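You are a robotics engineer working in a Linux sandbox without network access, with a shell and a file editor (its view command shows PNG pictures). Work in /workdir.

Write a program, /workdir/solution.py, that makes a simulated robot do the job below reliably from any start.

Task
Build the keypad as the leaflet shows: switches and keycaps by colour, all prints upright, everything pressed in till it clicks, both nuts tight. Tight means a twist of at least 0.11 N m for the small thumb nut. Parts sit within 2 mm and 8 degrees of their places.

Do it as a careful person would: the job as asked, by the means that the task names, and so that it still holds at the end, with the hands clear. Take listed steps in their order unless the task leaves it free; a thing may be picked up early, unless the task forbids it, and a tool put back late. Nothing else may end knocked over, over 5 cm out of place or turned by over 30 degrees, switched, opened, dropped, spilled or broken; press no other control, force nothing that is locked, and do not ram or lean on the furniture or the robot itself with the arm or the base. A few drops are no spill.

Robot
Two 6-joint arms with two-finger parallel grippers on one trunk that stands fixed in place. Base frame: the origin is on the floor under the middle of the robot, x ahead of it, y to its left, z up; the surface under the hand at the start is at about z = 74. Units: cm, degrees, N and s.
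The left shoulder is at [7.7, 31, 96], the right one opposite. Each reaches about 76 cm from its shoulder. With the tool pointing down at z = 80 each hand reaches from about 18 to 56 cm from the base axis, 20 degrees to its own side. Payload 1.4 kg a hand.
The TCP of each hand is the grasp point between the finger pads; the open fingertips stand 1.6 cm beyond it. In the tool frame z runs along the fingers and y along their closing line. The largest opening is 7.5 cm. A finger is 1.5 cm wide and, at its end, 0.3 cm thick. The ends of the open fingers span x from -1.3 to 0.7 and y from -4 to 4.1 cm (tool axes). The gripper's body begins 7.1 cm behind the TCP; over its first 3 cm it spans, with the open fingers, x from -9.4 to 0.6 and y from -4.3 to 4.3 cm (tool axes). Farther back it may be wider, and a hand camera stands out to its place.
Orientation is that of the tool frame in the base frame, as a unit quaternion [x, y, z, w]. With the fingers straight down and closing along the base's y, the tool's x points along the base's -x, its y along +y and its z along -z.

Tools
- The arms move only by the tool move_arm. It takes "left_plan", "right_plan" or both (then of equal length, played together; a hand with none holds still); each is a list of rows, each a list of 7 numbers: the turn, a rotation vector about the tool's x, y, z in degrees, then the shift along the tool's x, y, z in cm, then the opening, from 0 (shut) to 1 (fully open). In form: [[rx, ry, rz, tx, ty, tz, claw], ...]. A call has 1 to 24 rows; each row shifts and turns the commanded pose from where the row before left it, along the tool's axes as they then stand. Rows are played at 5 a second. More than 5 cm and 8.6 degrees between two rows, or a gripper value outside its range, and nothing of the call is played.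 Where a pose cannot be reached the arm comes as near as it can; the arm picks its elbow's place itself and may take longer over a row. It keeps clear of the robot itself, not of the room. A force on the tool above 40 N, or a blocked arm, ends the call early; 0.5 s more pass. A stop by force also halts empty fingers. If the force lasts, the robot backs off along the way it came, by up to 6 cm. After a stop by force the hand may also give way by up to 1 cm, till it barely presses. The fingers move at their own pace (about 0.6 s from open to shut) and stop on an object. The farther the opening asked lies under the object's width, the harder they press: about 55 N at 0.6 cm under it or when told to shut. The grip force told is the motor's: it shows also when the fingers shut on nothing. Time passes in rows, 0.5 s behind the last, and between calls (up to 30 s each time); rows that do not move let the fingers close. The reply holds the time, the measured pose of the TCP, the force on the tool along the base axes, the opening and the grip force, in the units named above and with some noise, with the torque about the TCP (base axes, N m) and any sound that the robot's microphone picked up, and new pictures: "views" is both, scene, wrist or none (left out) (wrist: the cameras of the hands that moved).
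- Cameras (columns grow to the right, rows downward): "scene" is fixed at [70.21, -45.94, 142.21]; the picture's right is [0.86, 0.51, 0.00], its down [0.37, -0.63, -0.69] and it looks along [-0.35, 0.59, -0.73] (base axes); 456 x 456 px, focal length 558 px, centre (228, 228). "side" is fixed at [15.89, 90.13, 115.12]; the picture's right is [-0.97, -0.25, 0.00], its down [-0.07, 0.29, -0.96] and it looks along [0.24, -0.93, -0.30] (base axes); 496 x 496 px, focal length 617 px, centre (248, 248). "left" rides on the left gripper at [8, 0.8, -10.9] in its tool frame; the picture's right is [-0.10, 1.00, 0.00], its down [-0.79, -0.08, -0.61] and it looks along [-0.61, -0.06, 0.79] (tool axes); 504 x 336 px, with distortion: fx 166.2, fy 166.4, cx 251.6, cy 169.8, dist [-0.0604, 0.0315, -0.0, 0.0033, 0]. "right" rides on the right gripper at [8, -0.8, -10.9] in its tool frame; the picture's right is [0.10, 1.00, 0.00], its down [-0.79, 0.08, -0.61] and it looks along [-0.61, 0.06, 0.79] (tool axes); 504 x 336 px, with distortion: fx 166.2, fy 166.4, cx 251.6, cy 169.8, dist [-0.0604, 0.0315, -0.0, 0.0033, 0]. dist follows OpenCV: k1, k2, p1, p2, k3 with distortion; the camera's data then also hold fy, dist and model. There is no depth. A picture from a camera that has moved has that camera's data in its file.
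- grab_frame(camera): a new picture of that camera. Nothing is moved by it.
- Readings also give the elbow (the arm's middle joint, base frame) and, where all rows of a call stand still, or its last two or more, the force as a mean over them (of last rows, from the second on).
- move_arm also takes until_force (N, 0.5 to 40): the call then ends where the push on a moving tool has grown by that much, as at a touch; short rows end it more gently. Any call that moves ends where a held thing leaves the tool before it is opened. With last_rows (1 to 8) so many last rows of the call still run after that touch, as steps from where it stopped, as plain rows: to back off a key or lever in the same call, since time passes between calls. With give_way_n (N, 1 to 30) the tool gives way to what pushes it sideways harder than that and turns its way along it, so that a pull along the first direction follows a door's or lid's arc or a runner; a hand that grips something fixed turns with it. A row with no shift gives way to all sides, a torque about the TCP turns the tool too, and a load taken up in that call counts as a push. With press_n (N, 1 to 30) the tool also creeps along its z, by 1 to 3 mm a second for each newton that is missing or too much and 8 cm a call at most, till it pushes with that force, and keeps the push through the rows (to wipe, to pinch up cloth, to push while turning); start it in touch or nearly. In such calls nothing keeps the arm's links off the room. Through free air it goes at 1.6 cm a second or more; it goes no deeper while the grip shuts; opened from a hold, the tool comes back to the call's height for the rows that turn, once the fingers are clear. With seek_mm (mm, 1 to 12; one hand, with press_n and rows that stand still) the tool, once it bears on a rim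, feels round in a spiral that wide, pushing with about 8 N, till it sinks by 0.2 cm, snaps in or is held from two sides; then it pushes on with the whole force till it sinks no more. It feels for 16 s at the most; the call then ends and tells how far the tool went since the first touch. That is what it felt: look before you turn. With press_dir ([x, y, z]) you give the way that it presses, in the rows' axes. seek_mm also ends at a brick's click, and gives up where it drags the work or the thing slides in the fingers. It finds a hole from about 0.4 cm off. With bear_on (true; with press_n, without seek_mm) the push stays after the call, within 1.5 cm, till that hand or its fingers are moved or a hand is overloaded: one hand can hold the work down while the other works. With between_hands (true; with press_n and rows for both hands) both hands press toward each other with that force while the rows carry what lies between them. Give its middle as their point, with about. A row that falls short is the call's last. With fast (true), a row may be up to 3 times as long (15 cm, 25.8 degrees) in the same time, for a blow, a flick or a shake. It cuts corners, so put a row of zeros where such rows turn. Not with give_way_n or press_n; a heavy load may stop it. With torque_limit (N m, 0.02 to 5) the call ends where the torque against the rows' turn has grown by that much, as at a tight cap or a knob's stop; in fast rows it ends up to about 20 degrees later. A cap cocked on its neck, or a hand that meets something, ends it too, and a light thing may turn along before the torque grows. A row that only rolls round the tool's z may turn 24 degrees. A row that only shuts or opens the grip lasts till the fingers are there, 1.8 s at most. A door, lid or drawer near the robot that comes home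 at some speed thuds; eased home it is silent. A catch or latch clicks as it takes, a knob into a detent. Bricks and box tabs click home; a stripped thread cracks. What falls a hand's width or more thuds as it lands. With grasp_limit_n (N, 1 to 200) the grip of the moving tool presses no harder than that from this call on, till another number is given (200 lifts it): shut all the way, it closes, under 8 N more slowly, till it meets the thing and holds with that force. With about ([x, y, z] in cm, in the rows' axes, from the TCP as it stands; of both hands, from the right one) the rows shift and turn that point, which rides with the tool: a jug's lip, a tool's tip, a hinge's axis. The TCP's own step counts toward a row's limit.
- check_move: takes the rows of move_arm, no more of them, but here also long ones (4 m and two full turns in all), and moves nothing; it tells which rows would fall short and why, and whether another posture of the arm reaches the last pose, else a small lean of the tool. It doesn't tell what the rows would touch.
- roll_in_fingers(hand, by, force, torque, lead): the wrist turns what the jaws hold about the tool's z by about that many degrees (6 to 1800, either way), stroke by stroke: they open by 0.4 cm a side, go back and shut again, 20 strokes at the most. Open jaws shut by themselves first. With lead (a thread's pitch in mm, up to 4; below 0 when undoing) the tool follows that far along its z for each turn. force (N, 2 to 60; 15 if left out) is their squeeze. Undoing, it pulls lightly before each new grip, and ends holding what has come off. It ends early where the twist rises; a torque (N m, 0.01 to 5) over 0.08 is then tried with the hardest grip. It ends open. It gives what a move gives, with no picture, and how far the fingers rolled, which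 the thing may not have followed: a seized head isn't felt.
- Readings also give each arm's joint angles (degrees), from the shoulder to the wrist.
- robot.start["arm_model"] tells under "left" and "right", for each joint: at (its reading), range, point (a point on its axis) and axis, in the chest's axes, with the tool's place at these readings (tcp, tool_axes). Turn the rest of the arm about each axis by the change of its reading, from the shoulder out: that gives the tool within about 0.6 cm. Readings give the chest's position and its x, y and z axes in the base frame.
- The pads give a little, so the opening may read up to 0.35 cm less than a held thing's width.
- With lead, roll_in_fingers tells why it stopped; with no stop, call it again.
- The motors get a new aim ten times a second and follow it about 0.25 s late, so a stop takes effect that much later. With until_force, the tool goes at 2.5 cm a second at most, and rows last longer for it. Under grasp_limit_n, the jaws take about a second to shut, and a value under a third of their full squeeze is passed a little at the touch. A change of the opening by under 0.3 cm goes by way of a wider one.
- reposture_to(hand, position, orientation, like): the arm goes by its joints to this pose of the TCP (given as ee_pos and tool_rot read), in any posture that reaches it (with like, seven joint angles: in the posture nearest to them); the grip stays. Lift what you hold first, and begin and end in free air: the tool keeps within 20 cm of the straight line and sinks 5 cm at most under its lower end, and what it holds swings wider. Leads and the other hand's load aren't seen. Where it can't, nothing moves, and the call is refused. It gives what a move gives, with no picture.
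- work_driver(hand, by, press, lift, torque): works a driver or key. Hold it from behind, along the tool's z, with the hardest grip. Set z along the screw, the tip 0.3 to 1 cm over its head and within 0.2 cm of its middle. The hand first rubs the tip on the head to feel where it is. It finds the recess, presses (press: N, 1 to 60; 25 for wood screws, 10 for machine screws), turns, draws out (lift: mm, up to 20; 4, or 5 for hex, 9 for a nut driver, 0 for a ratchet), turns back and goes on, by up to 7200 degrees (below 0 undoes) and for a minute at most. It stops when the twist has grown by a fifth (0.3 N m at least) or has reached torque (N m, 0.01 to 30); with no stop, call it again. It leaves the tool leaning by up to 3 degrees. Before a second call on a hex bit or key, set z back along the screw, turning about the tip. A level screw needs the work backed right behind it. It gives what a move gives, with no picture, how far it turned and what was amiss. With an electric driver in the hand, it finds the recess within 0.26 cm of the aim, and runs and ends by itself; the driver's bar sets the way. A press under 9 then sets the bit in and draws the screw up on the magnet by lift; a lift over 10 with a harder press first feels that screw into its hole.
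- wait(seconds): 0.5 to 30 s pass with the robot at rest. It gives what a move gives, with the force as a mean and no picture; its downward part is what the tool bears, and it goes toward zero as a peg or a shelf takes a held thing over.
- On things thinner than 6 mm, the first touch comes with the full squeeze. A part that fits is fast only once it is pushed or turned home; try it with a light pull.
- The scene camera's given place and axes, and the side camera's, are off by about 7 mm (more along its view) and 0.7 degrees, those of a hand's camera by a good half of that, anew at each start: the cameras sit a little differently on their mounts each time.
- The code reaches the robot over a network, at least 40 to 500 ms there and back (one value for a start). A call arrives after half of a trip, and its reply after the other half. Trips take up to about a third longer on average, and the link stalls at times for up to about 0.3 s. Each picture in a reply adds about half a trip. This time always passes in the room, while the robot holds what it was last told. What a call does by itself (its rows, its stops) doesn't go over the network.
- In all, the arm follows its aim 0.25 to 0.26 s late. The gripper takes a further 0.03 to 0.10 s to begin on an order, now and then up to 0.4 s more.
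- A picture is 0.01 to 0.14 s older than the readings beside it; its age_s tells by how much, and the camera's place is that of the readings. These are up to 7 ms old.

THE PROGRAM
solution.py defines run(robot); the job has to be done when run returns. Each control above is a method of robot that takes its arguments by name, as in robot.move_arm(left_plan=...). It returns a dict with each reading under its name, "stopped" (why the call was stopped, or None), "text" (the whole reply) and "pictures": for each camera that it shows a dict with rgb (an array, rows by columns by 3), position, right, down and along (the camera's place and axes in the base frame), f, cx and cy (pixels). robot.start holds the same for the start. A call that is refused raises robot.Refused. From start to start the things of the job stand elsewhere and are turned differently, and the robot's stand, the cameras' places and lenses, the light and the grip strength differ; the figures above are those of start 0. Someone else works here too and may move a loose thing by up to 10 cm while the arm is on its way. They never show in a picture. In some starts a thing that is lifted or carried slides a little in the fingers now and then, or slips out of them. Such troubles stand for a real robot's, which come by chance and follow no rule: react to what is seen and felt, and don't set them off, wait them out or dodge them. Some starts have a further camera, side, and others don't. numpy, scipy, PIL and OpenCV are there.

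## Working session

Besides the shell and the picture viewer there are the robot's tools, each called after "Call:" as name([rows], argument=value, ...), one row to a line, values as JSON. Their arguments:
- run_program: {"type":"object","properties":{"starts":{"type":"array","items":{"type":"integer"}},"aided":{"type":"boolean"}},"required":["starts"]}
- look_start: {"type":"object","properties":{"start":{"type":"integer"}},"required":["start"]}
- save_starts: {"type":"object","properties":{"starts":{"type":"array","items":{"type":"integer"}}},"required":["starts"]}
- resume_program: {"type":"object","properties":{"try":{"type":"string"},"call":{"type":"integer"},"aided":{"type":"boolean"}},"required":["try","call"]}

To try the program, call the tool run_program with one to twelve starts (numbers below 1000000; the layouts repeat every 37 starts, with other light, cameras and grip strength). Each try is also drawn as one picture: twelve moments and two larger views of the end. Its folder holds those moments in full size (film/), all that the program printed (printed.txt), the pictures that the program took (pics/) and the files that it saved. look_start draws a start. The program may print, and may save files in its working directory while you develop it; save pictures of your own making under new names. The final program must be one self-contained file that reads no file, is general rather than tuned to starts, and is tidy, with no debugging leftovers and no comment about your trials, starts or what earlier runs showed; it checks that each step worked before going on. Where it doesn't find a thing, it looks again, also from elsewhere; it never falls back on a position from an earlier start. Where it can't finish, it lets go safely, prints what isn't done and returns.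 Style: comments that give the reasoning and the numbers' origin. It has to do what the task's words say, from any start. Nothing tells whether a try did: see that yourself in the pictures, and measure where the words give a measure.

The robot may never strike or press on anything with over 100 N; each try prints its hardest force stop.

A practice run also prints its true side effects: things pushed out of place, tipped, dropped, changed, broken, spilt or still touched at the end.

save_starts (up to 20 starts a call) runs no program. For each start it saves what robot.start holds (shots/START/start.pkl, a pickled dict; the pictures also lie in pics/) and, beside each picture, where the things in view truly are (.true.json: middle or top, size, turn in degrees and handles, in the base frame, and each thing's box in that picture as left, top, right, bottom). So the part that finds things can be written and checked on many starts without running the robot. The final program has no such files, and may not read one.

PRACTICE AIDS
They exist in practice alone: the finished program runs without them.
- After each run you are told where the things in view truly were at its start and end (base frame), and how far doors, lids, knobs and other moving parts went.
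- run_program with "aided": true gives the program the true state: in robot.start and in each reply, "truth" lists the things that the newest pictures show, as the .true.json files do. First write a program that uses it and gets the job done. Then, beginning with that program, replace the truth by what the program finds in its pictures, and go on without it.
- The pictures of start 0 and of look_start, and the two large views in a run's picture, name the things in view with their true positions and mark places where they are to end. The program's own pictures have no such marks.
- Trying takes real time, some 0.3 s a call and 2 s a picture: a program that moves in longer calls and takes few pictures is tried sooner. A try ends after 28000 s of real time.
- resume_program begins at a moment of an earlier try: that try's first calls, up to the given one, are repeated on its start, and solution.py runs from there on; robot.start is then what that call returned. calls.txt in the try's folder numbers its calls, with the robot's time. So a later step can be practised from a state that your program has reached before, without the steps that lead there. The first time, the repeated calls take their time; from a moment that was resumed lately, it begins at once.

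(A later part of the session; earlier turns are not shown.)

Call:
run_program(starts=[14,17,19,22,24,28,31,47,53,71,74,81], aided=true)

```text
start 14: the program ran to its end; ended at 1273 s after 792 calls; force stops 0; side effects: none; picture: runs/026_start14/film.png
truly, at the start (base frame, cm): keypad base middle [38.8, -8.9, 75.7], turned -92.0 degrees; keypad circuit board middle [37.1, -24.2, 76.1], turned 176.0 degrees; switch plate middle [22.7, 1.4, 75.4], turned -106.0 degrees; small thumb nut middle [53.3, 10.0, 74.5], turned -149.0 degrees; black knob middle [46.3, 7.9, 74.7], turned -69.0 degrees; small thumb nut middle [54.3, -31.0, 74.5], turned 1.0 degrees; black knob middle [31.1, -4.5, 74.7], turned 135.0 degrees; blue display module middle [47.2, -10.1, 74.6], turned -35.0 degrees; purple controller module middle [48.6, -15.9, 74.8], turned 17.0 degrees; blue key switch middle [41.3, 3.6, 74.8], turned -65.0 degrees; blue keycap middle [42.3, -20.7, 74.5], turned -98.0 degrees; green key switch middle [31.8, 8.2, 74.8], turned -97.0 degrees; green keycap middle [37.0, -20.7, 74.5], turned -82.0 degrees; yellow key switch middle [34.2, 13.8, 74.8], turned -44.0 degrees; yellow keycap middle [31.7, -20.7, 74.5], turned -92.0 degrees; orange key switch middle [36.8, 2.8, 74.8], turned -100.0 degrees
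truly, at the end (base frame, cm): keypad base middle [38.8, -8.9, 75.7], turned -92.0 degrees; keypad circuit board middle [38.7, -8.9, 76.8], turned -93.0 degrees; switch plate middle [38.8, -8.9, 76.2], turned -93.0 degrees; small thumb nut middle [37.6, -1.5, 77.0], turned -154.0 degrees; black knob middle [46.3, 7.9, 74.7], turned -69.0 degrees; small thumb nut middle [37.0, -16.3, 77.0], turned -9.0 degrees; black knob middle [31.1, -4.5, 74.7], turned 135.0 degrees; blue display module middle [40.3, -6.8, 76.6], turned -93.0 degrees; purple controller module middle [40.1, -11.3, 76.8], turned -93.0 degrees; blue key switch middle [37.5, -4.1, 76.7], turned 177.0 degrees; blue keycap middle [37.5, -4.1, 77.7], turned -93.0 degrees; green key switch middle [37.4, -6.0, 76.7], turned -3.0 degrees; green keycap middle [37.4, -6.0, 77.7], turned -94.0 degrees; yellow key switch middle [37.3, -7.9, 76.7], turned -93.0 degrees; yellow keycap middle [37.3, -7.9, 77.7], turned -92.0 degrees; orange key switch middle [36.8, 2.8, 74.8], turned -100.0 degrees

start 17: the program ran to its end; ended at 1564 s after 812 calls; force stops 0; side effects: none; picture: runs/026_start17/film.png
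truly, at the start (base frame, cm): keypad base middle [39.8, 8.7, 75.7], turned -102.0 degrees; keypad circuit board middle [28.6, 14.8, 76.2], turned -90.0 degrees; switch plate middle [50.8, -9.3, 74.2], turned 173.0 degrees; small thumb nut middle [57.3, 29.9, 74.5], turned -123.0 degrees; black knob middle [44.7, 25.9, 74.7], turned -46.0 degrees; small thumb nut middle [53.1, -5.8, 74.5], turned -72.0 degrees; black knob middle [47.1, 18.9, 74.7], turned -14.0 degrees; blue display module middle [54.8, 6.1, 74.6], turned 97.0 degrees; purple controller module middle [51.1, 15.0, 74.8], turned -179.0 degrees; blue key switch middle [31.6, 26.1, 74.8], turned 128.0 degrees; blue keycap middle [48.1, 4.6, 74.5], turned -72.0 degrees; green key switch middle [37.2, 23.0, 74.8], turned -129.0 degrees; green keycap middle [40.2, -5.8, 74.5], turned -4.0 degrees; yellow key switch middle [53.5, 29.4, 74.8], turned -30.0 degrees; yellow keycap middle [35.7, -6.6, 74.5], turned 140.0 degrees; orange key switch middle [43.0, 21.5, 74.8], turned -87.0 degrees
truly, at the end (base frame, cm): keypad base middle [39.7, 8.7, 75.7], turned -102.0 degrees; keypad circuit board middle [39.6, 8.7, 76.8], turned -102.0 degrees; switch plate middle [39.6, 8.7, 76.2], turned -102.0 degrees; small thumb nut middle [39.8, 16.3, 77.0], turned 96.0 degrees; black knob middle [44.7, 25.9, 74.7], turned -46.0 degrees; small thumb nut middle [36.7, 1.8, 77.0], turned -26.0 degrees; black knob middle [47.1, 18.9, 74.7], turned -14.0 degrees; blue display module middle [41.6, 10.5, 76.6], turned -102.0 degrees; purple controller module middle [40.6, 6.1, 76.8], turned -102.0 degrees; blue key switch middle [39.1, 13.7, 76.7], turned -12.0 degrees; blue keycap middle [39.1, 13.7, 77.7], turned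 -102.0 degrees; green key switch middle [38.8, 11.8, 76.7], turned 78.0 degrees; green keycap middle [38.8, 11.8, 77.7], turned -102.0 degrees; yellow key switch middle [38.4, 9.9, 76.7], turned 168.0 degrees; yellow keycap middle [38.4, 9.9, 77.7], turned -105.0 degrees; orange key switch middle [43.0, 21.5, 74.8], turned -87.0 degrees

start 19: the program ran to its end; ended at 113 s after 52 calls; force stops 0; side effects: none; picture: runs/026_start19/film.png
truly, at the start (base frame, cm): keypad base middle [48.7, -2.7, 75.7], turned 82.0 degrees; keypad circuit board middle [26.8, 12.7, 76.0], turned -96.0 degrees; switch plate middle [35.1, -18.5, 75.4], turned -3.0 degrees; small thumb nut middle [55.5, 19.7, 74.5], turned 146.0 degrees; black knob middle [56.8, -1.8, 74.7], turned 28.0 degrees; small thumb nut middle [58.5, -22.5, 74.5], turned -116.0 degrees; black knob middle [34.8, -2.4, 74.7], turned -52.0 degrees; blue display module middle [58.2, 4.4, 74.6], turned -107.0 degrees; purple controller module middle [53.5, 14.0, 74.8], turned -101.0 degrees; blue key switch middle [44.4, 16.4, 74.8], turned -4.0 degrees; blue keycap middle [57.8, -11.6, 74.5], turned -74.0 degrees; green key switch middle [43.0, 9.8, 74.8], turned -57.0 degrees; green keycap middle [38.8, -16.3, 74.5], turned -49.0 degrees; yellow key switch middle [49.7, 17.8, 74.8], turned -2.0 degrees; yellow keycap middle [30.4, -1.4, 74.5], turned 21.0 degrees; orange key switch middle [41.3, 5.4, 74.8], turned -112.0 degrees
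truly, at the end (base frame, cm): keypad base middle [48.7, -2.7, 75.7], turned 82.0 degrees; keypad circuit board middle [25.7, 12.5, 75.0], turned -98.0 degrees; switch plate middle [35.1, -18.5, 75.4], turned -3.0 degrees; small thumb nut middle [55.5, 19.7, 74.5], turned 146.0 degrees; black knob middle [56.8, -1.8, 74.7], turned 28.0 degrees; small thumb nut middle [58.5, -22.5, 74.5], turned -116.0 degrees; black knob middle [34.8, -2.4, 74.7], turned -52.0 degrees; blue display module middle [58.2, 4.4, 74.6], turned -107.0 degrees; purple controller module middle [53.5, 14.0, 74.8], turned -101.0 degrees; blue key switch middle [44.4, 16.4, 74.8], turned -4.0 degrees; blue keycap middle [57.8, -11.6, 74.5], turned -74.0 degrees; green key switch middle [43.0, 9.8, 74.8], turned -57.0 degrees; green keycap middle [38.8, -16.3, 74.5], turned -49.0 degrees; yellow key switch middle [49.7, 17.8, 74.8], turned -2.0 degrees; yellow keycap middle [30.4, -1.4, 74.5], turned 21.0 degrees; orange key switch middle [41.3, 5.4, 74.8], turned -112.0 degrees
GAVE UP board green
Not finished: the green board would not go in: no hand can bring the board to its place. Still to do: green board, white plate, brass nut, brass nut, navy display, purple controller, blue switch, green switch, yellow switch, orange switch, red switch, white switch, blue cap, green cap, yellow cap, orange cap, red cap, white cap, black knob, black knob

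start 22: the program ran to its end; ended at 1748 s after 915 calls; force stops 0; side effects: none; picture: runs/026_start22/film.png
truly, at the start (base frame, cm): keypad base middle [36.0, 12.8, 75.7], turned -90.0 degrees; keypad circuit board middle [19.6, 23.8, 75.8], turned 103.0 degrees; switch plate middle [25.2, -1.2, 75.2], turned -105.0 degrees; small thumb nut middle [50.0, 25.1, 74.5], turned 36.0 degrees; black knob middle [50.4, 19.6, 74.7], turned 19.0 degrees; small thumb nut middle [59.2, -6.2, 74.5], turned -93.0 degrees; black knob middle [50.7, -6.1, 74.7], turned 173.0 degrees; blue display module middle [50.0, 10.9, 74.6], turned 140.0 degrees; purple controller module middle [42.6, 11.3, 74.8], turned -96.0 degrees; blue key switch middle [37.1, 29.5, 74.8], turned 152.0 degrees; blue keycap middle [47.5, 0.3, 74.5], turned 84.0 degrees; green key switch middle [29.9, 24.8, 74.8], turned -81.0 degrees; green keycap middle [39.5, 0.1, 74.5], turned -40.0 degrees; yellow key switch middle [35.7, 34.8, 74.8], turned -38.0 degrees; yellow keycap middle [32.9, 0.8, 74.5], turned -79.0 degrees; orange key switch middle [30.3, 20.3, 74.8], turned -22.0 degrees
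truly, at the end (base frame, cm): keypad base middle [35.8, 12.9, 75.7], turned -89.0 degrees; keypad circuit board middle [35.8, 12.9, 76.8], turned -90.0 degrees; switch plate middle [35.8, 12.8, 76.2], turned -90.0 degrees; small thumb nut middle [34.4, 5.4, 77.0], turned 176.0 degrees; black knob middle [50.4, 19.6, 74.7], turned 19.0 degrees; small thumb nut middle [34.3, 20.2, 77.0], turned 152.0 degrees; black knob middle [50.7, -6.1, 74.7], turned 173.0 degrees; blue display module middle [37.3, 15.1, 76.6], turned -90.0 degrees; purple controller module middle [37.3, 10.6, 76.8], turned -90.0 degrees; blue key switch middle [34.3, 17.6, 76.7], turned 0.0 degrees; blue keycap middle [34.3, 17.6, 77.7], turned -90.0 degrees; green key switch middle [34.3, 15.7, 76.7], turned -90.0 degrees; green keycap middle [34.3, 15.7, 77.7], turned -89.0 degrees; yellow key switch middle [34.3, 13.8, 76.7], turned -89.0 degrees; yellow keycap middle [34.3, 13.8, 77.7], turned -89.0 degrees; orange key switch middle [30.3, 20.3, 74.8], turned -22.0 degrees

start 24: the program ran to its end; ended at 1445 s after 950 calls; force stops 0; side effects: none; picture: runs/026_start24/film.png
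truly, at the start (base frame, cm): keypad base middle [36.0, -2.2, 75.7], turned -90.0 degrees; keypad circuit board middle [20.6, -0.4, 76.2], turned 117.0 degrees; switch plate middle [42.9, -18.1, 75.1], turned 170.0 degrees; small thumb nut middle [42.0, 16.9, 74.5], turned -145.0 degrees; black knob middle [42.8, 4.6, 74.7], turned -126.0 degrees; small thumb nut middle [46.1, -17.3, 74.6], turned -101.0 degrees; black knob middle [48.8, 17.0, 74.7], turned -76.0 degrees; blue display module middle [43.5, -0.8, 74.6], turned 121.0 degrees; purple controller module middle [51.7, -6.0, 74.8], turned -177.0 degrees; blue key switch middle [30.5, 18.5, 74.8], turned -2.0 degrees; blue keycap middle [42.4, -10.9, 74.5], turned 118.0 degrees; green key switch middle [37.6, 16.1, 74.8], turned -45.0 degrees; green keycap middle [30.3, -16.2, 74.5], turned -59.0 degrees; yellow key switch middle [37.0, 19.9, 74.8], turned 143.0 degrees; yellow keycap middle [27.3, -0.9, 74.5], turned 70.0 degrees; orange key switch middle [47.2, 4.8, 74.8], turned 35.0 degrees
truly, at the end (base frame, cm): keypad base middle [36.0, -2.2, 75.7], turned -90.0 degrees; keypad circuit board middle [35.9, -2.2, 76.8], turned -90.0 degrees; switch plate middle [35.9, -2.2, 76.2], turned -90.0 degrees; small thumb nut middle [34.5, 5.2, 77.0], turned 80.0 degrees; black knob middle [42.8, 4.6, 74.7], turned -126.0 degrees; small thumb nut middle [34.4, -9.6, 77.0], turned -135.0 degrees; black knob middle [48.8, 17.0, 74.7], turned -76.0 degrees; blue display module middle [37.4, 0.0, 76.7], turned -91.0 degrees; purple controller module middle [37.4, -4.5, 76.8], turned -90.0 degrees; blue key switch middle [34.5, 2.6, 76.7], turned -90.0 degrees; blue keycap middle [34.5, 2.6, 77.7], turned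 -90.0 degrees; green key switch middle [34.5, 0.7, 76.7], turned 180.0 degrees; green keycap middle [34.5, 0.7, 77.7], turned -96.0 degrees; yellow key switch middle [40.8, -1.7, 74.8], turned -5.0 degrees; yellow keycap middle [39.8, -1.7, 75.0], turned -90.0 degrees; orange key switch middle [47.2, 4.8, 74.8], turned 35.0 degrees
GAVE UP nut brass

start 28: the program ran to its end; ended at 1078 s after 711 calls; force stops 0; side effects: none; picture: runs/026_start28/film.png
truly, at the start (base frame, cm): keypad base middle [41.4, 4.3, 75.7], turned -87.0 degrees; keypad circuit board middle [24.7, 1.8, 76.2], turned -118.0 degrees; switch plate middle [33.4, -15.6, 75.4], turned -20.0 degrees; small thumb nut middle [55.8, 18.7, 74.5], turned 94.0 degrees; black knob middle [56.8, 25.2, 74.7], turned -171.0 degrees; small thumb nut middle [56.9, -17.0, 74.5], turned -64.0 degrees; black knob middle [53.9, 3.8, 74.7], turned -172.0 degrees; blue display module middle [58.1, -3.8, 74.6], turned 145.0 degrees; purple controller module middle [52.1, -1.4, 74.8], turned -144.0 degrees; blue key switch middle [52.6, 22.7, 74.8], turned 138.0 degrees; blue keycap middle [51.2, -7.7, 74.5], turned -50.0 degrees; green key switch middle [37.2, 19.3, 74.8], turned 95.0 degrees; green keycap middle [34.7, -10.0, 74.5], turned -79.0 degrees; yellow key switch middle [50.1, 13.9, 74.8], turned 116.0 degrees; yellow keycap middle [35.6, -6.2, 74.5], turned 81.0 degrees; orange key switch middle [44.3, 16.7, 74.8], turned -110.0 degrees
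truly, at the end (base frame, cm): keypad base middle [41.4, 4.3, 75.7], turned -87.0 degrees; keypad circuit board middle [41.4, 4.3, 76.8], turned -87.0 degrees; switch plate middle [41.4, 4.3, 76.2], turned -87.0 degrees; small thumb nut middle [39.5, 11.6, 77.0], turned 86.0 degrees; black knob middle [56.8, 25.2, 74.7], turned -171.0 degrees; small thumb nut middle [36.5, -3.6, 74.5], turned -42.0 degrees; black knob middle [53.9, 3.8, 74.7], turned -172.0 degrees; blue display module middle [42.8, 6.6, 76.6], turned -86.0 degrees; purple controller module middle [43.0, 2.1, 76.8], turned -87.0 degrees; blue key switch middle [39.6, 9.0, 76.7], turned 3.0 degrees; blue keycap middle [39.6, 9.0, 77.7], turned -87.0 degrees; green key switch middle [39.7, 7.1, 76.7], turned 93.0 degrees; green keycap middle [39.7, 7.1, 77.7], turned -87.0 degrees; yellow key switch middle [39.9, 5.2, 76.7], turned 3.0 degrees; yellow keycap middle [39.9, 5.2, 77.7], turned -88.0 degrees; orange key switch middle [44.3, 16.7, 74.8], turned -110.0 degrees
GAVE UP nut brass

start 31: the program ran to its end; ended at 1207 s after 749 calls; force stops 0; side effects: none; picture: runs/026_start31/film.png
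truly, at the start (base frame, cm): keypad base middle [42.4, 10.2, 75.7], turned -90.0 degrees; keypad circuit board middle [23.8, 16.1, 76.2], turned 126.0 degrees; switch plate middle [39.5, -9.1, 75.4], turned -158.0 degrees; small thumb nut middle [61.2, 24.6, 74.5], turned 145.0 degrees; black knob middle [54.8, 10.9, 74.7], turned 156.0 degrees; small thumb nut middle [56.6, -1.8, 74.5], turned -104.0 degrees; black knob middle [51.3, 5.4, 74.7], turned -64.0 degrees; blue display module middle [53.6, -7.2, 74.6], turned -59.0 degrees; purple controller module middle [56.8, 27.9, 74.8], turned -122.0 degrees; blue key switch middle [35.8, 28.5, 74.8], turned -57.0 degrees; blue keycap middle [58.2, 4.4, 74.5], turned -46.0 degrees; green key switch middle [32.1, 16.0, 74.8], turned -97.0 degrees; green keycap middle [40.6, -2.2, 74.5], turned -82.0 degrees; yellow key switch middle [47.4, 29.7, 74.8], turned -68.0 degrees; yellow keycap middle [35.4, 0.7, 74.5], turned -132.0 degrees; orange key switch middle [35.8, 10.5, 74.8], turned -9.0 degrees
truly, at the end (base frame, cm): keypad base middle [42.4, 10.2, 75.7], turned -90.0 degrees; keypad circuit board middle [42.4, 10.2, 76.8], turned -90.0 degrees; switch plate middle [42.4, 10.2, 76.2], turned -89.0 degrees; small thumb nut middle [41.0, 2.8, 77.1], turned 46.0 degrees; black knob middle [54.8, 10.9, 74.7], turned 156.0 degrees; small thumb nut middle [40.8, 17.6, 77.0], turned -99.0 degrees; black knob middle [51.3, 5.4, 74.7], turned -64.0 degrees; blue display module middle [43.9, 12.4, 76.6], turned -89.0 degrees; purple controller module middle [43.9, 7.9, 76.8], turned -90.0 degrees; blue key switch middle [40.8, 14.9, 76.7], turned -89.0 degrees; blue keycap middle [40.8, 14.9, 77.7], turned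 -89.0 degrees; green key switch middle [40.9, 13.0, 76.7], turned -180.0 degrees; green keycap middle [40.9, 13.0, 77.7], turned -90.0 degrees; yellow key switch middle [40.9, 11.2, 76.7], turned -179.0 degrees; yellow keycap middle [40.9, 11.2, 77.7], turned -90.0 degrees; orange key switch middle [35.8, 10.5, 74.8], turned -9.0 degrees
GAVE UP nut brass

start 47: the program ran to its end; ended at 1599 s after 960 calls; force stops 0; side effects: keypad cap yellow is still touched; picture: runs/026_start47/film.png
truly, at the start (base frame, cm): keypad base middle [47.1, 8.7, 75.7], turned -90.0 degrees; keypad circuit board middle [30.0, 22.9, 76.1], turned -88.0 degrees; switch plate middle [32.3, -4.0, 75.4], turned -89.0 degrees; small thumb nut middle [59.9, 26.0, 74.5], turned -100.0 degrees; black knob middle [57.1, 29.9, 74.7], turned -1.0 degrees; small thumb nut middle [55.2, -2.7, 74.5], turned -63.0 degrees; black knob middle [56.6, 8.9, 74.7], turned 93.0 degrees; blue display module middle [39.9, 25.1, 74.6], turned -91.0 degrees; purple controller module middle [62.3, 11.2, 74.8], turned -57.0 degrees; blue key switch middle [57.7, 21.0, 74.8], turned -166.0 degrees; blue keycap middle [40.0, 3.1, 74.5], turned -69.0 degrees; green key switch middle [41.1, 16.7, 74.8], turned 26.0 degrees; green keycap middle [60.8, 1.9, 74.5], turned -42.0 degrees; yellow key switch middle [44.6, 28.9, 74.8], turned -13.0 degrees; yellow keycap middle [44.2, -4.7, 74.5], turned 111.0 degrees; orange key switch middle [48.8, 20.4, 74.8], turned -85.0 degrees
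truly, at the end (base frame, cm): keypad base middle [47.1, 8.7, 75.7], turned -90.0 degrees; keypad circuit board middle [47.0, 8.7, 76.8], turned -90.0 degrees; switch plate middle [47.1, 8.7, 76.2], turned -91.0 degrees; small thumb nut middle [45.5, 1.3, 77.0], turned 131.0 degrees; black knob middle [57.1, 29.9, 74.7], turned -1.0 degrees; small thumb nut middle [45.6, 16.1, 77.0], turned 168.0 degrees; black knob middle [56.6, 8.9, 74.7], turned 93.0 degrees; blue display module middle [48.6, 10.9, 76.6], turned -91.0 degrees; purple controller module middle [48.5, 6.4, 76.8], turned -91.0 degrees; blue key switch middle [45.6, 13.5, 76.7], turned -2.0 degrees; blue keycap middle [45.6, 13.5, 77.7], turned -91.0 degrees; green key switch middle [45.6, 11.6, 76.7], turned -1.0 degrees; green keycap middle [45.6, 11.6, 77.7], turned -92.0 degrees; yellow key switch middle [45.6, 9.7, 76.7], turned -90.0 degrees; yellow keycap middle [45.7, 9.4, 78.2], turned -90.0 degrees; orange key switch middle [48.8, 20.4, 74.8], turned -85.0 degrees
TIME UP

start 53: the program ran to its end; ended at 1299 s after 756 calls; force stops 0; side effects: none; picture: runs/026_start53/film.png
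truly, at the start (base frame, cm): keypad base middle [37.2, 12.2, 75.7], turned -87.0 degrees; keypad circuit board middle [23.1, 25.8, 76.2], turned -91.0 degrees; switch plate middle [24.2, -2.1, 75.2], turned 88.0 degrees; small thumb nut middle [41.8, 30.5, 74.5], turned 53.0 degrees; black knob middle [50.8, 30.3, 74.7], turned 25.0 degrees; small thumb nut middle [46.1, -6.2, 74.5], turned -139.0 degrees; black knob middle [26.3, 11.3, 74.7], turned 103.0 degrees; blue display module middle [50.3, 6.1, 74.6], turned -163.0 degrees; purple controller module middle [51.4, 15.4, 74.8], turned -9.0 degrees; blue key switch middle [37.4, 33.7, 74.8], turned 3.0 degrees; blue keycap middle [43.9, 11.2, 74.5], turned 104.0 degrees; green key switch middle [29.7, 22.5, 74.8], turned 171.0 degrees; green keycap middle [43.2, 0.7, 74.5], turned -86.0 degrees; yellow key switch middle [53.5, 25.2, 74.8], turned -175.0 degrees; yellow keycap middle [36.3, 0.5, 74.5], turned -96.0 degrees; orange key switch middle [29.9, 27.4, 74.8], turned -32.0 degrees
truly, at the end (base frame, cm): keypad base middle [37.2, 12.2, 75.7], turned -86.0 degrees; keypad circuit board middle [37.1, 12.2, 76.8], turned -86.0 degrees; switch plate middle [37.1, 12.3, 76.2], turned -86.0 degrees; small thumb nut middle [35.2, 19.5, 77.0], turned -84.0 degrees; black knob middle [50.8, 30.3, 74.7], turned 25.0 degrees; small thumb nut middle [36.1, 4.8, 77.0], turned -135.0 degrees; black knob middle [26.3, 11.3, 74.7], turned 103.0 degrees; blue display module middle [38.5, 14.5, 76.6], turned -86.0 degrees; purple controller module middle [38.7, 10.0, 76.8], turned -86.0 degrees; blue key switch middle [35.3, 16.9, 76.7], turned -86.0 degrees; blue keycap middle [35.3, 16.9, 77.7], turned -86.0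 degrees; green key switch middle [35.4, 15.0, 76.9], turned 93.0 degrees; green keycap middle [35.4, 15.0, 77.8], turned -85.0 degrees; yellow key switch middle [35.5, 13.1, 76.9], turned 4.0 degrees; yellow keycap middle [35.5, 13.1, 77.8], turned -86.0 degrees; orange key switch middle [29.9, 27.4, 74.8], turned -32.0 degrees

start 71: the program ran to its end; ended at 1200 s after 760 calls; force stops 0; side effects: none; picture: runs/026_start71/film.png
truly, at the start (base frame, cm): keypad base middle [44.8, -1.2, 75.7], turned 105.0 degrees; keypad circuit board middle [57.0, 1.2, 75.0], turned -86.0 degrees; switch plate middle [32.4, -12.1, 75.4], turned -85.0 degrees; small thumb nut middle [55.9, 16.1, 74.5], turned -53.0 degrees; black knob middle [28.8, -0.7, 74.7], turned -6.0 degrees; small thumb nut middle [52.6, -24.2, 74.5], turned -141.0 degrees; black knob middle [60.8, -23.3, 74.7], turned 2.0 degrees; blue display module middle [63.5, 4.5, 74.6], turned 71.0 degrees; purple controller module middle [63.2, 19.7, 74.8], turned 20.0 degrees; blue key switch middle [38.7, 19.8, 74.8], turned -99.0 degrees; blue keycap middle [57.9, -16.8, 74.5], turned 89.0 degrees; green key switch middle [33.6, -0.9, 74.8], turned -80.0 degrees; green keycap middle [56.4, -11.9, 74.5], turned -66.0 degrees; yellow key switch middle [51.0, 12.9, 74.8], turned -80.0 degrees; yellow keycap middle [50.7, -15.8, 74.5], turned -2.0 degrees; orange key switch middle [45.6, 12.9, 74.8], turned 34.0 degrees
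truly, at the end (base frame, cm): keypad base middle [44.7, -1.2, 75.7], turned 104.0 degrees; keypad circuit board middle [44.8, -1.2, 76.8], turned 104.0 degrees; switch plate middle [44.8, -1.2, 76.2], turned 104.0 degrees; small thumb nut middle [44.4, 6.4, 77.0], turned -75.0 degrees; black knob middle [28.8, -0.7, 74.7], turned -6.0 degrees; small thumb nut middle [48.0, -8.0, 77.0], turned -69.0 degrees; black knob middle [60.8, -23.3, 74.7], turned 2.0 degrees; blue display module middle [43.9, -3.7, 76.6], turned 104.0 degrees; purple controller module middle [42.8, 0.6, 76.8], turned 104.0 degrees; blue key switch middle [47.4, -5.5, 76.7], turned -166.0 degrees; blue keycap middle [47.4, -5.5, 77.7], turned 100.0 degrees; green key switch middle [46.9, -3.6, 76.7], turned -76.0 degrees; green keycap middle [46.9, -3.6, 77.7], turned 104.0 degrees; yellow key switch middle [46.5, -1.8, 76.7], turned -166.0 degrees; yellow keycap middle [46.5, -1.8, 77.7], turned 104.0 degrees; orange key switch middle [45.6, 12.9, 74.8], turned 34.0 degrees

start 74: the program ran to its end; ended at 1513 s after 914 calls; force stops 0; side effects: none; picture: runs/026_start74/film.png
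truly, at the start (base frame, cm): keypad base middle [35.6, 3.5, 75.7], turned -77.0 degrees; keypad circuit board middle [23.5, 17.3, 76.2], turned 78.0 degrees; switch plate middle [23.2, -5.3, 75.4], turned -102.0 degrees; small thumb nut middle [50.5, 12.2, 74.5], turned -76.0 degrees; black knob middle [50.2, 3.3, 74.7], turned -159.0 degrees; small thumb nut middle [47.2, -12.4, 74.5], turned -85.0 degrees; black knob middle [53.5, -3.5, 74.7], turned 149.0 degrees; blue display module middle [51.1, -17.5, 74.6], turned -109.0 degrees; purple controller module middle [44.6, -3.9, 74.8], turned 80.0 degrees; blue key switch middle [33.4, 24.7, 74.8], turned -91.0 degrees; blue keycap middle [48.8, -4.4, 74.5], turned -114.0 degrees; green key switch middle [39.0, 21.1, 74.8], turned 74.0 degrees; green keycap middle [40.4, -9.4, 74.5], turned -111.0 degrees; yellow key switch middle [53.9, 17.5, 74.8], turned -115.0 degrees; yellow keycap middle [32.1, -14.7, 74.5], turned -105.0 degrees; orange key switch middle [43.0, 11.8, 74.8], turned -71.0 degrees
truly, at the end (base frame, cm): keypad base middle [35.6, 3.5, 75.7], turned -77.0 degrees; keypad circuit board middle [35.5, 3.5, 76.8], turned -77.0 degrees; switch plate middle [35.5, 3.5, 76.2], turned -77.0 degrees; small thumb nut middle [32.5, 10.3, 77.0], turned 106.0 degrees; black knob middle [50.2, 3.3, 74.7], turned -159.0 degrees; small thumb nut middle [35.8, -4.1, 77.0], turned 107.0 degrees; black knob middle [53.5, -3.5, 74.7], turned 149.0 degrees; blue display module middle [36.5, 6.0, 76.6], turned -77.0 degrees; purple controller module middle [37.5, 1.6, 76.7], turned -77.0 degrees; blue key switch middle [33.0, 7.8, 76.7], turned -167.0 degrees; blue keycap middle [33.0, 7.8, 77.7], turned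 -77.0 degrees; green key switch middle [33.4, 5.9, 76.7], turned 13.0 degrees; green keycap middle [33.4, 5.9, 77.7], turned -80.0 degrees; yellow key switch middle [33.9, 4.0, 76.7], turned -77.0 degrees; yellow keycap middle [33.9, 4.0, 77.8], turned -77.0 degrees; orange key switch middle [43.0, 11.8, 74.8], turned -71.0 degrees
TIME UP

start 81: the program ran to its end; ended at 1306 s after 730 calls; force stops 0; side effects: none; picture: runs/026_start81/film.png
truly, at the start (base frame, cm): keypad base middle [52.2, 10.1, 75.7], turned 176.0 degrees; keypad circuit board middle [30.9, 19.0, 76.2], turned -66.0 degrees; switch plate middle [53.1, -8.6, 75.3], turned 141.0 degrees; small thumb nut middle [62.2, 25.6, 74.5], turned 144.0 degrees; black knob middle [52.5, 1.9, 74.7], turned 50.0 degrees; black knob middle [59.6, 17.7, 74.7], turned 128.0 degrees; blue display module middle [47.0, -14.3, 74.6], turned 179.0 degrees; purple controller module middle [33.5, 28.0, 74.8], turned -162.0 degrees; blue key switch middle [43.4, 28.3, 74.8], turned -89.0 degrees; blue keycap middle [39.2, -0.7, 74.5], turned -5.0 degrees; green key switch middle [38.5, 18.0, 74.8], turned -108.0 degrees; green keycap middle [46.6, -4.1, 74.5], turned -71.0 degrees; yellow key switch middle [63.8, 18.7, 74.8], turned -49.0 degrees; yellow keycap middle [46.7, 2.2, 74.5], turned -69.0 degrees; orange key switch middle [43.2, 22.3, 74.8], turned -68.0 degrees; orange keycap middle [62.9, -10.7, 74.5], turned -81.0 degrees
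truly, at the end (base frame, cm): keypad base middle [52.2, 10.1, 75.7], turned 176.0 degrees; keypad circuit board middle [52.2, 10.0, 76.8], turned 176.0 degrees; switch plate middle [52.2, 10.0, 76.2], turned 176.0 degrees; small thumb nut middle [59.7, 11.1, 77.0], turned 76.0 degrees; black knob middle [52.5, 1.9, 74.7], turned 50.0 degrees; small thumb nut middle [44.9, 12.1, 77.0], turned 123.0 degrees; black knob middle [59.6, 17.7, 74.7], turned 128.0 degrees; blue display module middle [54.3, 8.4, 76.6], turned 176.0 degrees; purple controller module middle [49.8, 8.7, 76.8], turned 176.0 degrees; blue key switch middle [57.1, 11.2, 76.7], turned -93.0 degrees; blue keycap middle [57.1, 11.2, 77.7], turned 176.0 degrees; green key switch middle [55.2, 11.4, 76.7], turned -94.0 degrees; green keycap middle [55.2, 11.4, 77.7], turned 175.0 degrees; yellow key switch middle [53.3, 11.5, 76.9], turned 86.0 degrees; yellow keycap middle [53.3, 11.5, 77.8], turned 175.0 degrees; orange key switch middle [43.2, 22.3, 74.8], turned -68.0 degrees
```

```bash
cd /workdir; for s in 14 17 22 24 28 31 47 53 71 74 81; do echo "== $s"; grep -E "TEST|MODULES|KEYS|END|slack|mended|  tight|GAVE|TROUBLE|test failed" runs/026_start$s/log.txt | cut -c1-170; done
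```

```text
== 14
TEST mend [n 360 t 681 real 1206 cpu 39 loose 2]
TEST rework [n 378 t 703 real 1235 cpu 39 loose 2]
  slack [n 410 t 751 real 1310 cpu 44 loose 2]
  mended [n 431 t 777 real 1343 cpu 45 loose 0]
  tight [n 453 t 811 real 1400 cpu 47 loose 0]
  tight [n 470 t 842 real 1454 cpu 50 loose 0]
MODULES [n 470 t 842 real 1454 cpu 50 loose 0]
KEYS [n 747 t 1223 real 2177 cpu 61 loose 0]
TEST side push [n 747 t 1223 real 2177 cpu 61 loose 0]
TEST poke [n 773 t 1247 real 2216 cpu 62 loose 2]
TEST pull [n 783 t 1260 real 2236 cpu 62 loose 2]
  test failed a finger stands on something
END [n 791 t 1270 real 2250 cpu 62 loose 2]
== 17
  TROUBLE the nut finds no hole [n 277 t 597 real 1106 cpu 37 loose 0]
TEST mend [n 473 t 1015 real 1830 cpu 49 loose 0]
MODULES [n 473 t 1015 real 1830 cpu 49 loose 0]
  TROUBLE the yellow cap finds no hole [n 718 t 1422 real 2528 cpu 60 loose 0]
KEYS [n 767 t 1501 real 2646 cpu 62 loose 0]
TEST side push [n 767 t 1501 real 2646 cpu 62 loose 0]
TEST poke [n 792 t 1531 real 2688 cpu 62 loose 1]
TEST pull [n 803 t 1548 real 2715 cpu 63 loose 1]
  test failed a finger stands on something
END [n 811 t 1560 real 2731 cpu 63 loose 1]
== 22
TEST mend [n 403 t 910 real 1578 cpu 56 loose 1]
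TEST rework [n 428 t 948 real 1626 cpu 57 loose 2]
  slack [n 455 t 995 real 1695 cpu 61 loose 2]
  mended [n 478 t 1031 real 1742 cpu 62 loose 0]
  tight [n 495 t 1063 real 1799 cpu 64 loose 0]
  tight [n 535 t 1136 real 1905 cpu 68 loose 0]
MODULES [n 535 t 1136 real 1905 cpu 68 loose 0]
  TROUBLE the yellow switch finds no hole [n 721 t 1444 real 2608 cpu 74 loose 0]
KEYS [n 865 t 1673 real 2946 cpu 84 loose 1]
TEST side push [n 865 t 1673 real 2946 cpu 84 loose 1]
TEST poke [n 886 t 1700 real 2985 cpu 84 loose 2]
TEST pull [n 896 t 1716 real 3013 cpu 84 loose 2]
END [n 914 t 1744 real 3081 cpu 85 loose 2]
== 24
GAVE UP nut brass the nut does not get tight
TEST mend [n 470 t 804 real 1519 cpu 73 loose 2]
TEST rework [n 496 t 833 real 1560 cpu 73 loose 1]
  slack [n 528 t 879 real 1647 cpu 77 loose 1]
  mended [n 540 t 894 real 1669 cpu 77 loose 0]
  tight [n 556 t 920 real 1725 cpu 79 loose 0]
  tight [n 586 t 986 real 1878 cpu 81 loose 0]
MODULES [n 586 t 986 real 1878 cpu 81 loose 0]
  TROUBLE the yellow switch is not where it was [n 670 t 1087 real 2065 cpu 86 loose 1]
  TROUBLE the yellow cap is not where it was [n 833 t 1299 real 2436 cpu 96 loose 1]
KEYS [n 898 t 1380 real 2592 cpu 98 loose 1]
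TEST side push [n 898 t 1380 real 2592 cpu 98 loose 1]
TEST poke [n 917 t 1399 real 2622 cpu 98 loose 2]
TEST pull [n 929 t 1413 real 2656 cpu 98 loose 2]
END [n 949 t 1441 real 2701 cpu 99 loose 2]
== 28
GAVE UP nut brass the nut is not on its stud
  TROUBLE the display is not where it was [n 233 t 432 real 803 cpu 38 loose 0]
  TROUBLE the print of the display points another way [n 248 t 453 real 825 cpu 41 loose 0]
  TROUBLE the display is not where it was [n 272 t 490 real 868 cpu 44 loose 0]
  TROUBLE the print of the display points another way [n 283 t 504 real 884 cpu 46 loose 0]
TEST mend [n 360 t 616 real 1039 cpu 51 loose 0]
MODULES [n 360 t 616 real 1039 cpu 51 loose 0]
KEYS [n 667 t 1024 real 1724 cpu 65 loose 0]
TEST side push [n 667 t 1024 real 1724 cpu 65 loose 0]
TEST poke [n 688 t 1044 real 1753 cpu 65 loose 1]
TEST pull [n 701 t 1060 real 1775 cpu 65 loose 1]
  test failed a finger stands on something
END [n 710 t 1074 real 1794 cpu 65 loose 1]
== 31
  TROUBLE the left arm was stopped on its way [n 75 t 142 real 231 cpu 22 loose 0]
  TROUBLE the nut is not where it was [n 132 t 228 real 358 cpu 33 loose 0]
GAVE UP nut brass the nut does not get tight
TEST mend [n 475 t 850 real 1551 cpu 67 loose 0]
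MODULES [n 475 t 850 real 1551 cpu 67 loose 0]
KEYS [n 696 t 1143 real 2118 cpu 79 loose 0]
TEST side push [n 696 t 1143 real 2118 cpu 79 loose 0]
TEST poke [n 717 t 1164 real 2155 cpu 80 loose 1]
TEST pull [n 727 t 1178 real 2184 cpu 80 loose 1]
END [n 748 t 1203 real 2235 cpu 81 loose 1]
== 47
  TROUBLE the nut is not where it was [n 117 t 212 real 323 cpu 33 loose 0]
TEST mend [n 470 t 900 real 1712 cpu 55 loose 1]
MODULES [n 501 t 939 real 1761 cpu 56 loose 0]
  TROUBLE the green cap finds no hole [n 774 t 1327 real 2554 cpu 67 loose 2]
  TROUBLE the yellow cap finds no hole [n 931 t 1560 real 3038 cpu 74 loose 3]
== 53
TEST mend [n 421 t 834 real 1486 cpu 68 loose 2]
TEST rework [n 439 t 857 real 1515 cpu 68 loose 1]
  slack [n 469 t 902 real 1589 cpu 73 loose 2]
  mended [n 490 t 933 real 1636 cpu 73 loose 0]
  tight [n 506 t 961 real 1692 cpu 76 loose 0]
  tight [n 528 t 996 real 1753 cpu 78 loose 0]
MODULES [n 528 t 996 real 1753 cpu 78 loose 0]
KEYS [n 699 t 1230 real 2167 cpu 88 loose 0]
TEST side push [n 699 t 1230 real 2167 cpu 88 loose 0]
TEST poke [n 722 t 1253 real 2199 cpu 88 loose 1]
TEST pull [n 733 t 1267 real 2222 cpu 88 loose 1]
END [n 755 t 1295 real 2271 cpu 89 loose 2]
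== 71
TEST mend [n 450 t 810 real 1546 cpu 55 loose 0]
MODULES [n 450 t 810 real 1546 cpu 55 loose 0]
  TROUBLE the yellow switch is not where it was [n 534 t 918 real 1743 cpu 61 loose 1]
KEYS [n 712 t 1148 real 2153 cpu 70 loose 0]
TEST side push [n 712 t 1148 real 2153 cpu 70 loose 0]
TEST poke [n 736 t 1170 real 2185 cpu 71 loose 1]
TEST pull [n 751 t 1187 real 2211 cpu 71 loose 1]
  test failed a finger stands on something
END [n 759 t 1196 real 2225 cpu 71 loose 1]
== 74
TEST mend [n 395 t 762 real 1347 cpu 41 loose 2]
TEST rework [n 417 t 794 real 1386 cpu 42 loose 1]
  slack [n 449 t 842 real 1467 cpu 45 loose 1]
  mended [n 462 t 862 real 1493 cpu 45 loose 0]
  tight [n 477 t 889 real 1547 cpu 47 loose 0]
  tight [n 496 t 923 real 1608 cpu 49 loose 0]
MODULES [n 496 t 923 real 1608 cpu 49 loose 0]
  TROUBLE the blue switch finds no hole [n 613 t 1098 real 2233 cpu 52 loose 1]
== 81
  TROUBLE the plate does not lie flat on its studs [n 94 t 186 real 290 cpu 27 loose 0]
TEST mend [n 454 t 901 real 1744 cpu 51 loose 0]
MODULES [n 454 t 901 real 1744 cpu 51 loose 0]
KEYS [n 704 t 1271 real 2375 cpu 69 loose 3]
TEST side push [n 704 t 1271 real 2375 cpu 69 loose 3]
TEST pull [n 727 t 1297 real 2405 cpu 69 loose 3]
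  test failed the left hand cannot reach [56.4 11.1 79. ]
END [n 729 t 1301 real 2410 cpu 70 loose 3]
```

```bash
cd /workdir; for s in 14 17 22 ; do echo "== $s"; awk '/PART navy/,/MODULES/' runs/026_start$s/log.txt | grep -E "PART|\.\.|poke|press|IN |TEST|slack|stopped|twist" | cut -c1-190; done
```

```text
== 14
== 17
== 22
```

```bash
cd /workdir; for s in 14 17 22 ; do echo "== $s"; awk '/PART display/,/MODULES/' runs/026_start$s/log.txt | grep -E "PART|\.\.|poke|press|IN |TEST|slack|stopped|twist" | cut -c1-170; done
```

```text
== 14
PART display [48.10 -8.22 73.99 yaw -32.7 tilt 0.0] votes [1.1 0. ] [n 280 t 561 real 1027 cpu 35 loose 0]
   press sunk 0.48 of 0.45 F [ 1.1 -0.7  6. ] heard: snap
  IN display right residual [-0.02 -0.07  0.13] [ 0.07  0.04 -0.13] [n 298 t 586 real 1061 cpu 37 loose -1]
     .. pressed F [-0.7 -1.4  6.9] at [-2.15  1.22  4.28] in the step: heard: snap | waiting: 
     .. eased F [ 0.2 -1.   1.2] at [-2.15  1.24  4.3 ] in the step:  | waiting: 
     .. opened F [ 0.2  0.  -0.2] at [-2.15  1.23  4.28] in the step: heard: pop | waiting: 
   poke 8 display [ 0.04  0.03 -0.1 ] F [-0.4 -0.4  9.2] heard: snap [n 315 t 609 real 1091 cpu 37 loose 0]
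     .. pressed F [0.2 0.5 9.1] at [-2.12  1.62  4.93] in the step: heard: snap | waiting: 
     .. eased F [-0.8 -0.1  1.2] at [-2.13  1.63  4.95] in the step:  | waiting: 
PART controller [49.73 -13.91 74.00 yaw 19.4 tilt 0.1] votes [6.62 0.45] [n 320 t 618 real 1107 cpu 37 loose 1]
   press sunk 0.48 of 0.45 F [-1.6 -1.1  6.3] heard: snap
  IN controller right residual [-0.11 -0.05  0.13] [ 0.05  0.1  -0.13] [n 344 t 653 real 1160 cpu 39 loose 0]
     .. pressed F [-0.1  0.1  6. ] at [2.37 1.77 4.14] in the step: heard: snap | waiting: 
     .. eased F [-0.1 -0.7  0.6] at [2.35 1.75 4.17] in the step:  | waiting: 
     .. opened F [ 1.4  0.2 -0.6] at [2.49 1.95 4.12] in the step: heard: pop | waiting: 
   poke 8 controller [ 0.   -0.01  0.16] F [0.  0.5 7.7] heard: snap [n 355 t 671 real 1187 cpu 39 loose 1]
     .. pressed F [ 0.9 -0.8  7.1] at [2.34 1.75 4.88] in the step: heard: snap | waiting: 
     .. eased F [-0.8 -0.3  1.6] at [2.38 1.76 4.92] in the step:  | waiting: 
TEST mend [n 360 t 681 real 1206 cpu 39 loose 2]
   poke 8 controller [-0.15  0.02  0.19] F [0.4 0.1 7.6] heard: snap [n 367 t 689 real 1216 cpu 39 loose 1]
     .. pressed F [0.4 0.1 7.6] at [2.32 1.79 4.85] in the step: heard: snap | waiting: 
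     .. eased F [0.6 0.1 1.9] at [2.34 1.79 4.9 ] in the step:  | waiting: 
   poke 8 display [ 0.07  0.08 -0.15] F [ 0.2 -0.7  7.8] heard: snap [n 376 t 700 real 1231 cpu 39 loose 1]
     .. pressed F [ 0.2 -0.7  7.8] at [-2.12  1.55  4.97] in the step: heard: snap | waiting: 
     .. eased F [-0.2 -0.1  3.2] at [-2.15  1.56  5.02] in the step:  | waiting: 
TEST rework [n 378 t 703 real 1235 cpu 39 loose 2]
  slack [n 410 t 751 real 1310 cpu 44 loose 2]
   poke 8 controller [-0.17 -0.13  0.13] F [ 0.  -0.5  9.5] heard: snap [n 417 t 760 real 1320 cpu 44 loose 1]
     .. pressed F [ 0.  -0.5  9.5] at [2.16 1.82 4.91] in the step: heard: snap | waiting: 
     .. eased F [0.6 0.5 3.3] at [2.16 1.83 4.95] in the step:  | waiting: 
   poke 8 display [ 0.11  0.07 -0.13] F [ 1.1 -0.4  9.3] heard: snap [n 429 t 774 real 1338 cpu 45 loose 0]
     .. pressed F [ 1.1 -0.4  9.3] at [-2.13  1.52  4.95] in the step: heard: snap | waiting: 
     .. eased F [ 0.  -0.1  4.1] at [-2.13  1.54  4.99] in the step:  | waiting: 
  !! 446 ['stopped in row 18 (left hand): the torque grew by the amount asked; the commanded pose is now the measured one']
  stopped 2000 stopped in row 18 (left hand): the torque grew by the amount asked; the commanded pose is now the measured one T [0.0, -0.07, 0.0]  [n 446 t 800 real 1380 
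  !! 450 ['stopped in row 9 (left hand): the torque grew by the amount asked; the commanded pose is now the measured one']
  twist stopped in row 9 (left hand): the torque grew by the amount asked; the commanded pose is now the measured one T [0.0, -0.04, 0.06] at -10.80 
  !! 463 ['stopped in row 21 (right hand): the torque grew by the amount asked; the commanded pose is now the measured one']
  stopped 2000 stopped in row 21 (right hand): the torque grew by the amount asked; the commanded pose is now the measured one T [0.1, 0.01, 0.05]  [n 463 t 832 real 1438
  !! 467 ['stopped in row 6 (right hand): the torque grew by the amount asked; the commanded pose is now the measured one']
  twist stopped in row 6 (right hand): the torque grew by the amount asked; the commanded pose is now the measured one T [0.08, -0.02, 0.05] at -6.29 
== 17
PART display [54.05 4.74 73.97 yaw 95.8 tilt 0.3] votes [2.31 0.05] [n 378 t 847 real 1564 cpu 44 loose 0]
     .. pressed F [-0.3  0.2  1.5] at [-17.52   5.09   2.05] in the step:  | waiting: 
     .. eased F [-0.1  0.9  2. ] at [-17.49   5.14   2.05] in the step:  | waiting: 
     .. opened F [0.5 0.1 0.4] at [-17.48   5.07   1.99] in the step:  | waiting: 
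PART display [48.61 23.62 74.00 yaw 90.0 tilt 0.0] votes [2.67 0.11] [n 403 t 890 real 1614 cpu 46 loose 0]
   press sunk 0.50 of 0.45 F [-0.6  0.4  4.9] heard: snap
  IN display left residual [0.01 0.01 0.15] [-0.01  0.01 -0.15] [n 424 t 924 real 1659 cpu 47 loose -1]
     .. pressed F [-0.1  0.3  5.8] at [-1.98  1.52  4.17] in the step: heard: snap | waiting: 
     .. eased F [-1.  1.  0.] at [-2.04  1.52  4.22] in the step:  | waiting: 
     .. opened F [-1.   0.8  0.4] at [-2.03  1.53  4.21] in the step:  | waiting: 
PART controller [50.52 13.69 73.98 yaw -1.5 tilt 0.4] votes [0.39 8.24] [n 431 t 940 real 1683 cpu 48 loose 0]
   press sunk 0.43 of 0.45 F [0.2 0.5 6. ] 
  IN controller left residual [-0.08  0.02  0.08] [-0.02  0.08 -0.08] [n 454 t 979 real 1742 cpu 49 loose 0]
     .. pressed F [-0.4  0.5  5.1] at [2.23 1.64 4.07] in the step:  | waiting: heard: snap
     .. eased F [-0.5  0.6  2.1] at [2.18 1.64 4.15] in the step: heard: pop | waiting: 
     .. opened F [ 0.7 -0.8  1.9] at [2.35 1.72 4.13] in the step:  | waiting: 
   poke 8 controller [-0.15 -0.01  0.2 ] F [ 0.7 -0.3  8.1] heard: snap [n 468 t 1004 real 1811 cpu 49 loose 0]
     .. pressed F [0.3 0.  8.3] at [2.24 1.87 4.85] in the step: heard: snap | waiting: 
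     .. eased F [-0.3 -0.5  2.6] at [2.3  1.85 4.92] in the step:  | waiting: 
TEST mend [n 473 t 1015 real 1830 cpu 49 loose 0]
== 22
PART display [49.68 11.71 73.95 yaw 140.5 tilt 0.1] votes [4.84 0.02] [n 327 t 772 real 1372 cpu 53 loose 0]
   press sunk 0.43 of 0.45 F [-0.6 -0.6  5.8] 
  IN display left residual [0.   0.09 0.08] [-0.09 -0.   -0.08] [n 347 t 806 real 1419 cpu 54 loose -1]
     .. pressed F [-0.8  0.   5.5] at [-2.25  1.69  4.27] in the step:  | waiting: 
     .. eased F [-0.6 -0.6  2.7] at [-2.21  1.68  4.33] in the step:  | waiting: 
     .. opened F [-0.7  0.5  0.3] at [-2.2   1.73  4.2 ] in the step: heard: pop | waiting: 
   poke 8 display [-0.19 -0.07 -0.13] F [-0.4 -0.1  7.2] heard: snap [n 361 t 831 real 1452 cpu 54 loose 0]
     .. pressed F [-0.4 -0.4  7.8] at [-2.34  1.84  4.92] in the step: heard: snap | waiting: 
     .. eased F [0.5 1.  1.1] at [-2.25  1.81  5.  ] in the step:  | waiting: 
PART controller [42.32 11.96 74.00 yaw 85.6 tilt 0.1] votes [0.57 9.86] [n 366 t 842 real 1470 cpu 55 loose 0]
   press sunk 0.46 of 0.45 F [-0.5 -0.2  6.3] heard: snap
  IN controller left residual [0.03 0.01 0.11] [-0.03  0.01 -0.11] [n 387 t 876 real 1520 cpu 56 loose -1]
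     .. pressed F [-0.8  0.3  5.6] at [2.15 1.52 4.34] in the step: heard: snap | waiting: 
     .. eased F [ 0.7 -1.   1. ] at [2.13 1.53 4.39] in the step:  | waiting: 
     .. opened F [ 0.9 -0.7 -0.9] at [2.11 1.52 4.37] in the step: heard: pop | waiting: 
   poke 8 controller [0.26 0.07 0.03] F [0.1 0.1 6.3] heard: snap [n 398 t 898 real 1554 cpu 56 loose 0]
     .. pressed F [ 1.1 -0.8  8.2] at [2.47 1.25 5.01] in the step: heard: snap | waiting: 
     .. eased F [ 0.1 -0.8  2.2] at [2.42 1.29 5.1 ] in the step:  | waiting: 
TEST mend [n 403 t 910 real 1578 cpu 56 loose 1]
   poke 8 controller [0.26 0.06 0.03] F [ 0.6 -1.1  8.6] heard: snap [n 414 t 925 real 1594 cpu 56 loose 0]
     .. pressed F [ 0.6 -1.1  8.6] at [2.51 1.24 5.01] in the step: heard: snap | waiting: 
     .. eased F [0.4 0.3 3.2] at [2.49 1.27 5.09] in the step:  | waiting: 
   poke 8 display [-0.04  0.01 -0.13] F [-0.6  0.6  8.1]  [n 424 t 941 real 1614 cpu 57 loose 1]
   poke 14 display [-0.04 -0.   -0.05] F [ 0.8  0.3 13.9]  [n 425 t 943 real 1617 cpu 57 loose 1]
   poke 20 display [-0.06 -0.08  0.04] F [-0.5 -0.8 20.1]  [n 426 t 945 real 1621 cpu 57 loose 1]
     .. pressed F [-0.5 -0.8 20.1] at [-2.27  1.72  4.75] in the step:  | waiting: 
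     .. eased F [-1.   0.5  2.9] at [-2.2   1.69  5.  ] in the step:  | waiting: 
TEST rework [n 428 t 948 real 1626 cpu 57 loose 2]
  slack [n 455 t 995 real 1695 cpu 61 loose 2]
   poke 8 controller [ 0.31 -0.06  0.16] F [-0.5 -0.7  8.2] heard: snap [n 468 t 1014 real 1714 cpu 61 loose 1]
     .. pressed F [-0.5 -0.7  8.2] at [2.39 1.19 4.88] in the step: heard: snap | waiting: 
     .. eased F [ 0.  -0.6  3.2] at [2.31 1.23 4.98] in the step:  | waiting: 
   poke 8 display [ 0.04 -0.07 -0.1 ] F [-0.6  0.   7. ] heard: snap [n 476 t 1028 real 1734 cpu 62 loose 0]
     .. pressed F [-0.6  0.   7. ] at [-2.26  1.62  4.88] in the step: heard: snap | waiting: 
     .. eased F [-0.3 -0.8  4.5] at [-2.21  1.59  4.98] in the step:  | waiting: 
  !! 488 ['stopped in row 18 (left hand): the torque grew by the amount asked; the commanded pose is now the measured one']
  stopped 2000 stopped in row 18 (left hand): the torque grew by the amount asked; the commanded pose is now the measured one T [0.07, -0.06, 0.0]  [n 488 t 1052 real 178
  !! 492 ['stopped in row 4 (left hand): the torque grew by the amount asked; the commanded pose is now the measured one']
  twist stopped in row 4 (left hand): the torque grew by the amount asked; the commanded pose is now the measured one T [0.05, -0.03, 0.02] at -1.42 
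  !! 511 ['stopped in row 18 (right hand): the torque grew by the amount asked; the commanded pose is now the measured one']
  stopped 2000 stopped in row 18 (right hand): the torque grew by the amount asked; the commanded pose is now the measured one T [-0.07, -0.14, 0.01]  [n 511 t 1094 real 
  twist None T [-0.09, 0.16, 0.13] at -17.76 
  !! 528 ['stopped in row 4 (right hand): the torque grew by the amount asked; the commanded pose is now the measured one']
  stopped 2000 stopped in row 4 (right hand): the torque grew by the amount asked; the commanded pose is now the measured one T [0.26, 0.01, -0.05]  [n 528 t 1125 real 18
  !! 532 ['stopped in row 4 (right hand): the torque grew by the amount asked; the commanded pose is now the measured one']
  twist stopped in row 4 (right hand): the torque grew by the amount asked; the commanded pose is now the measured one T [-0.04, 0.09, 0.0] at -1.28 
```

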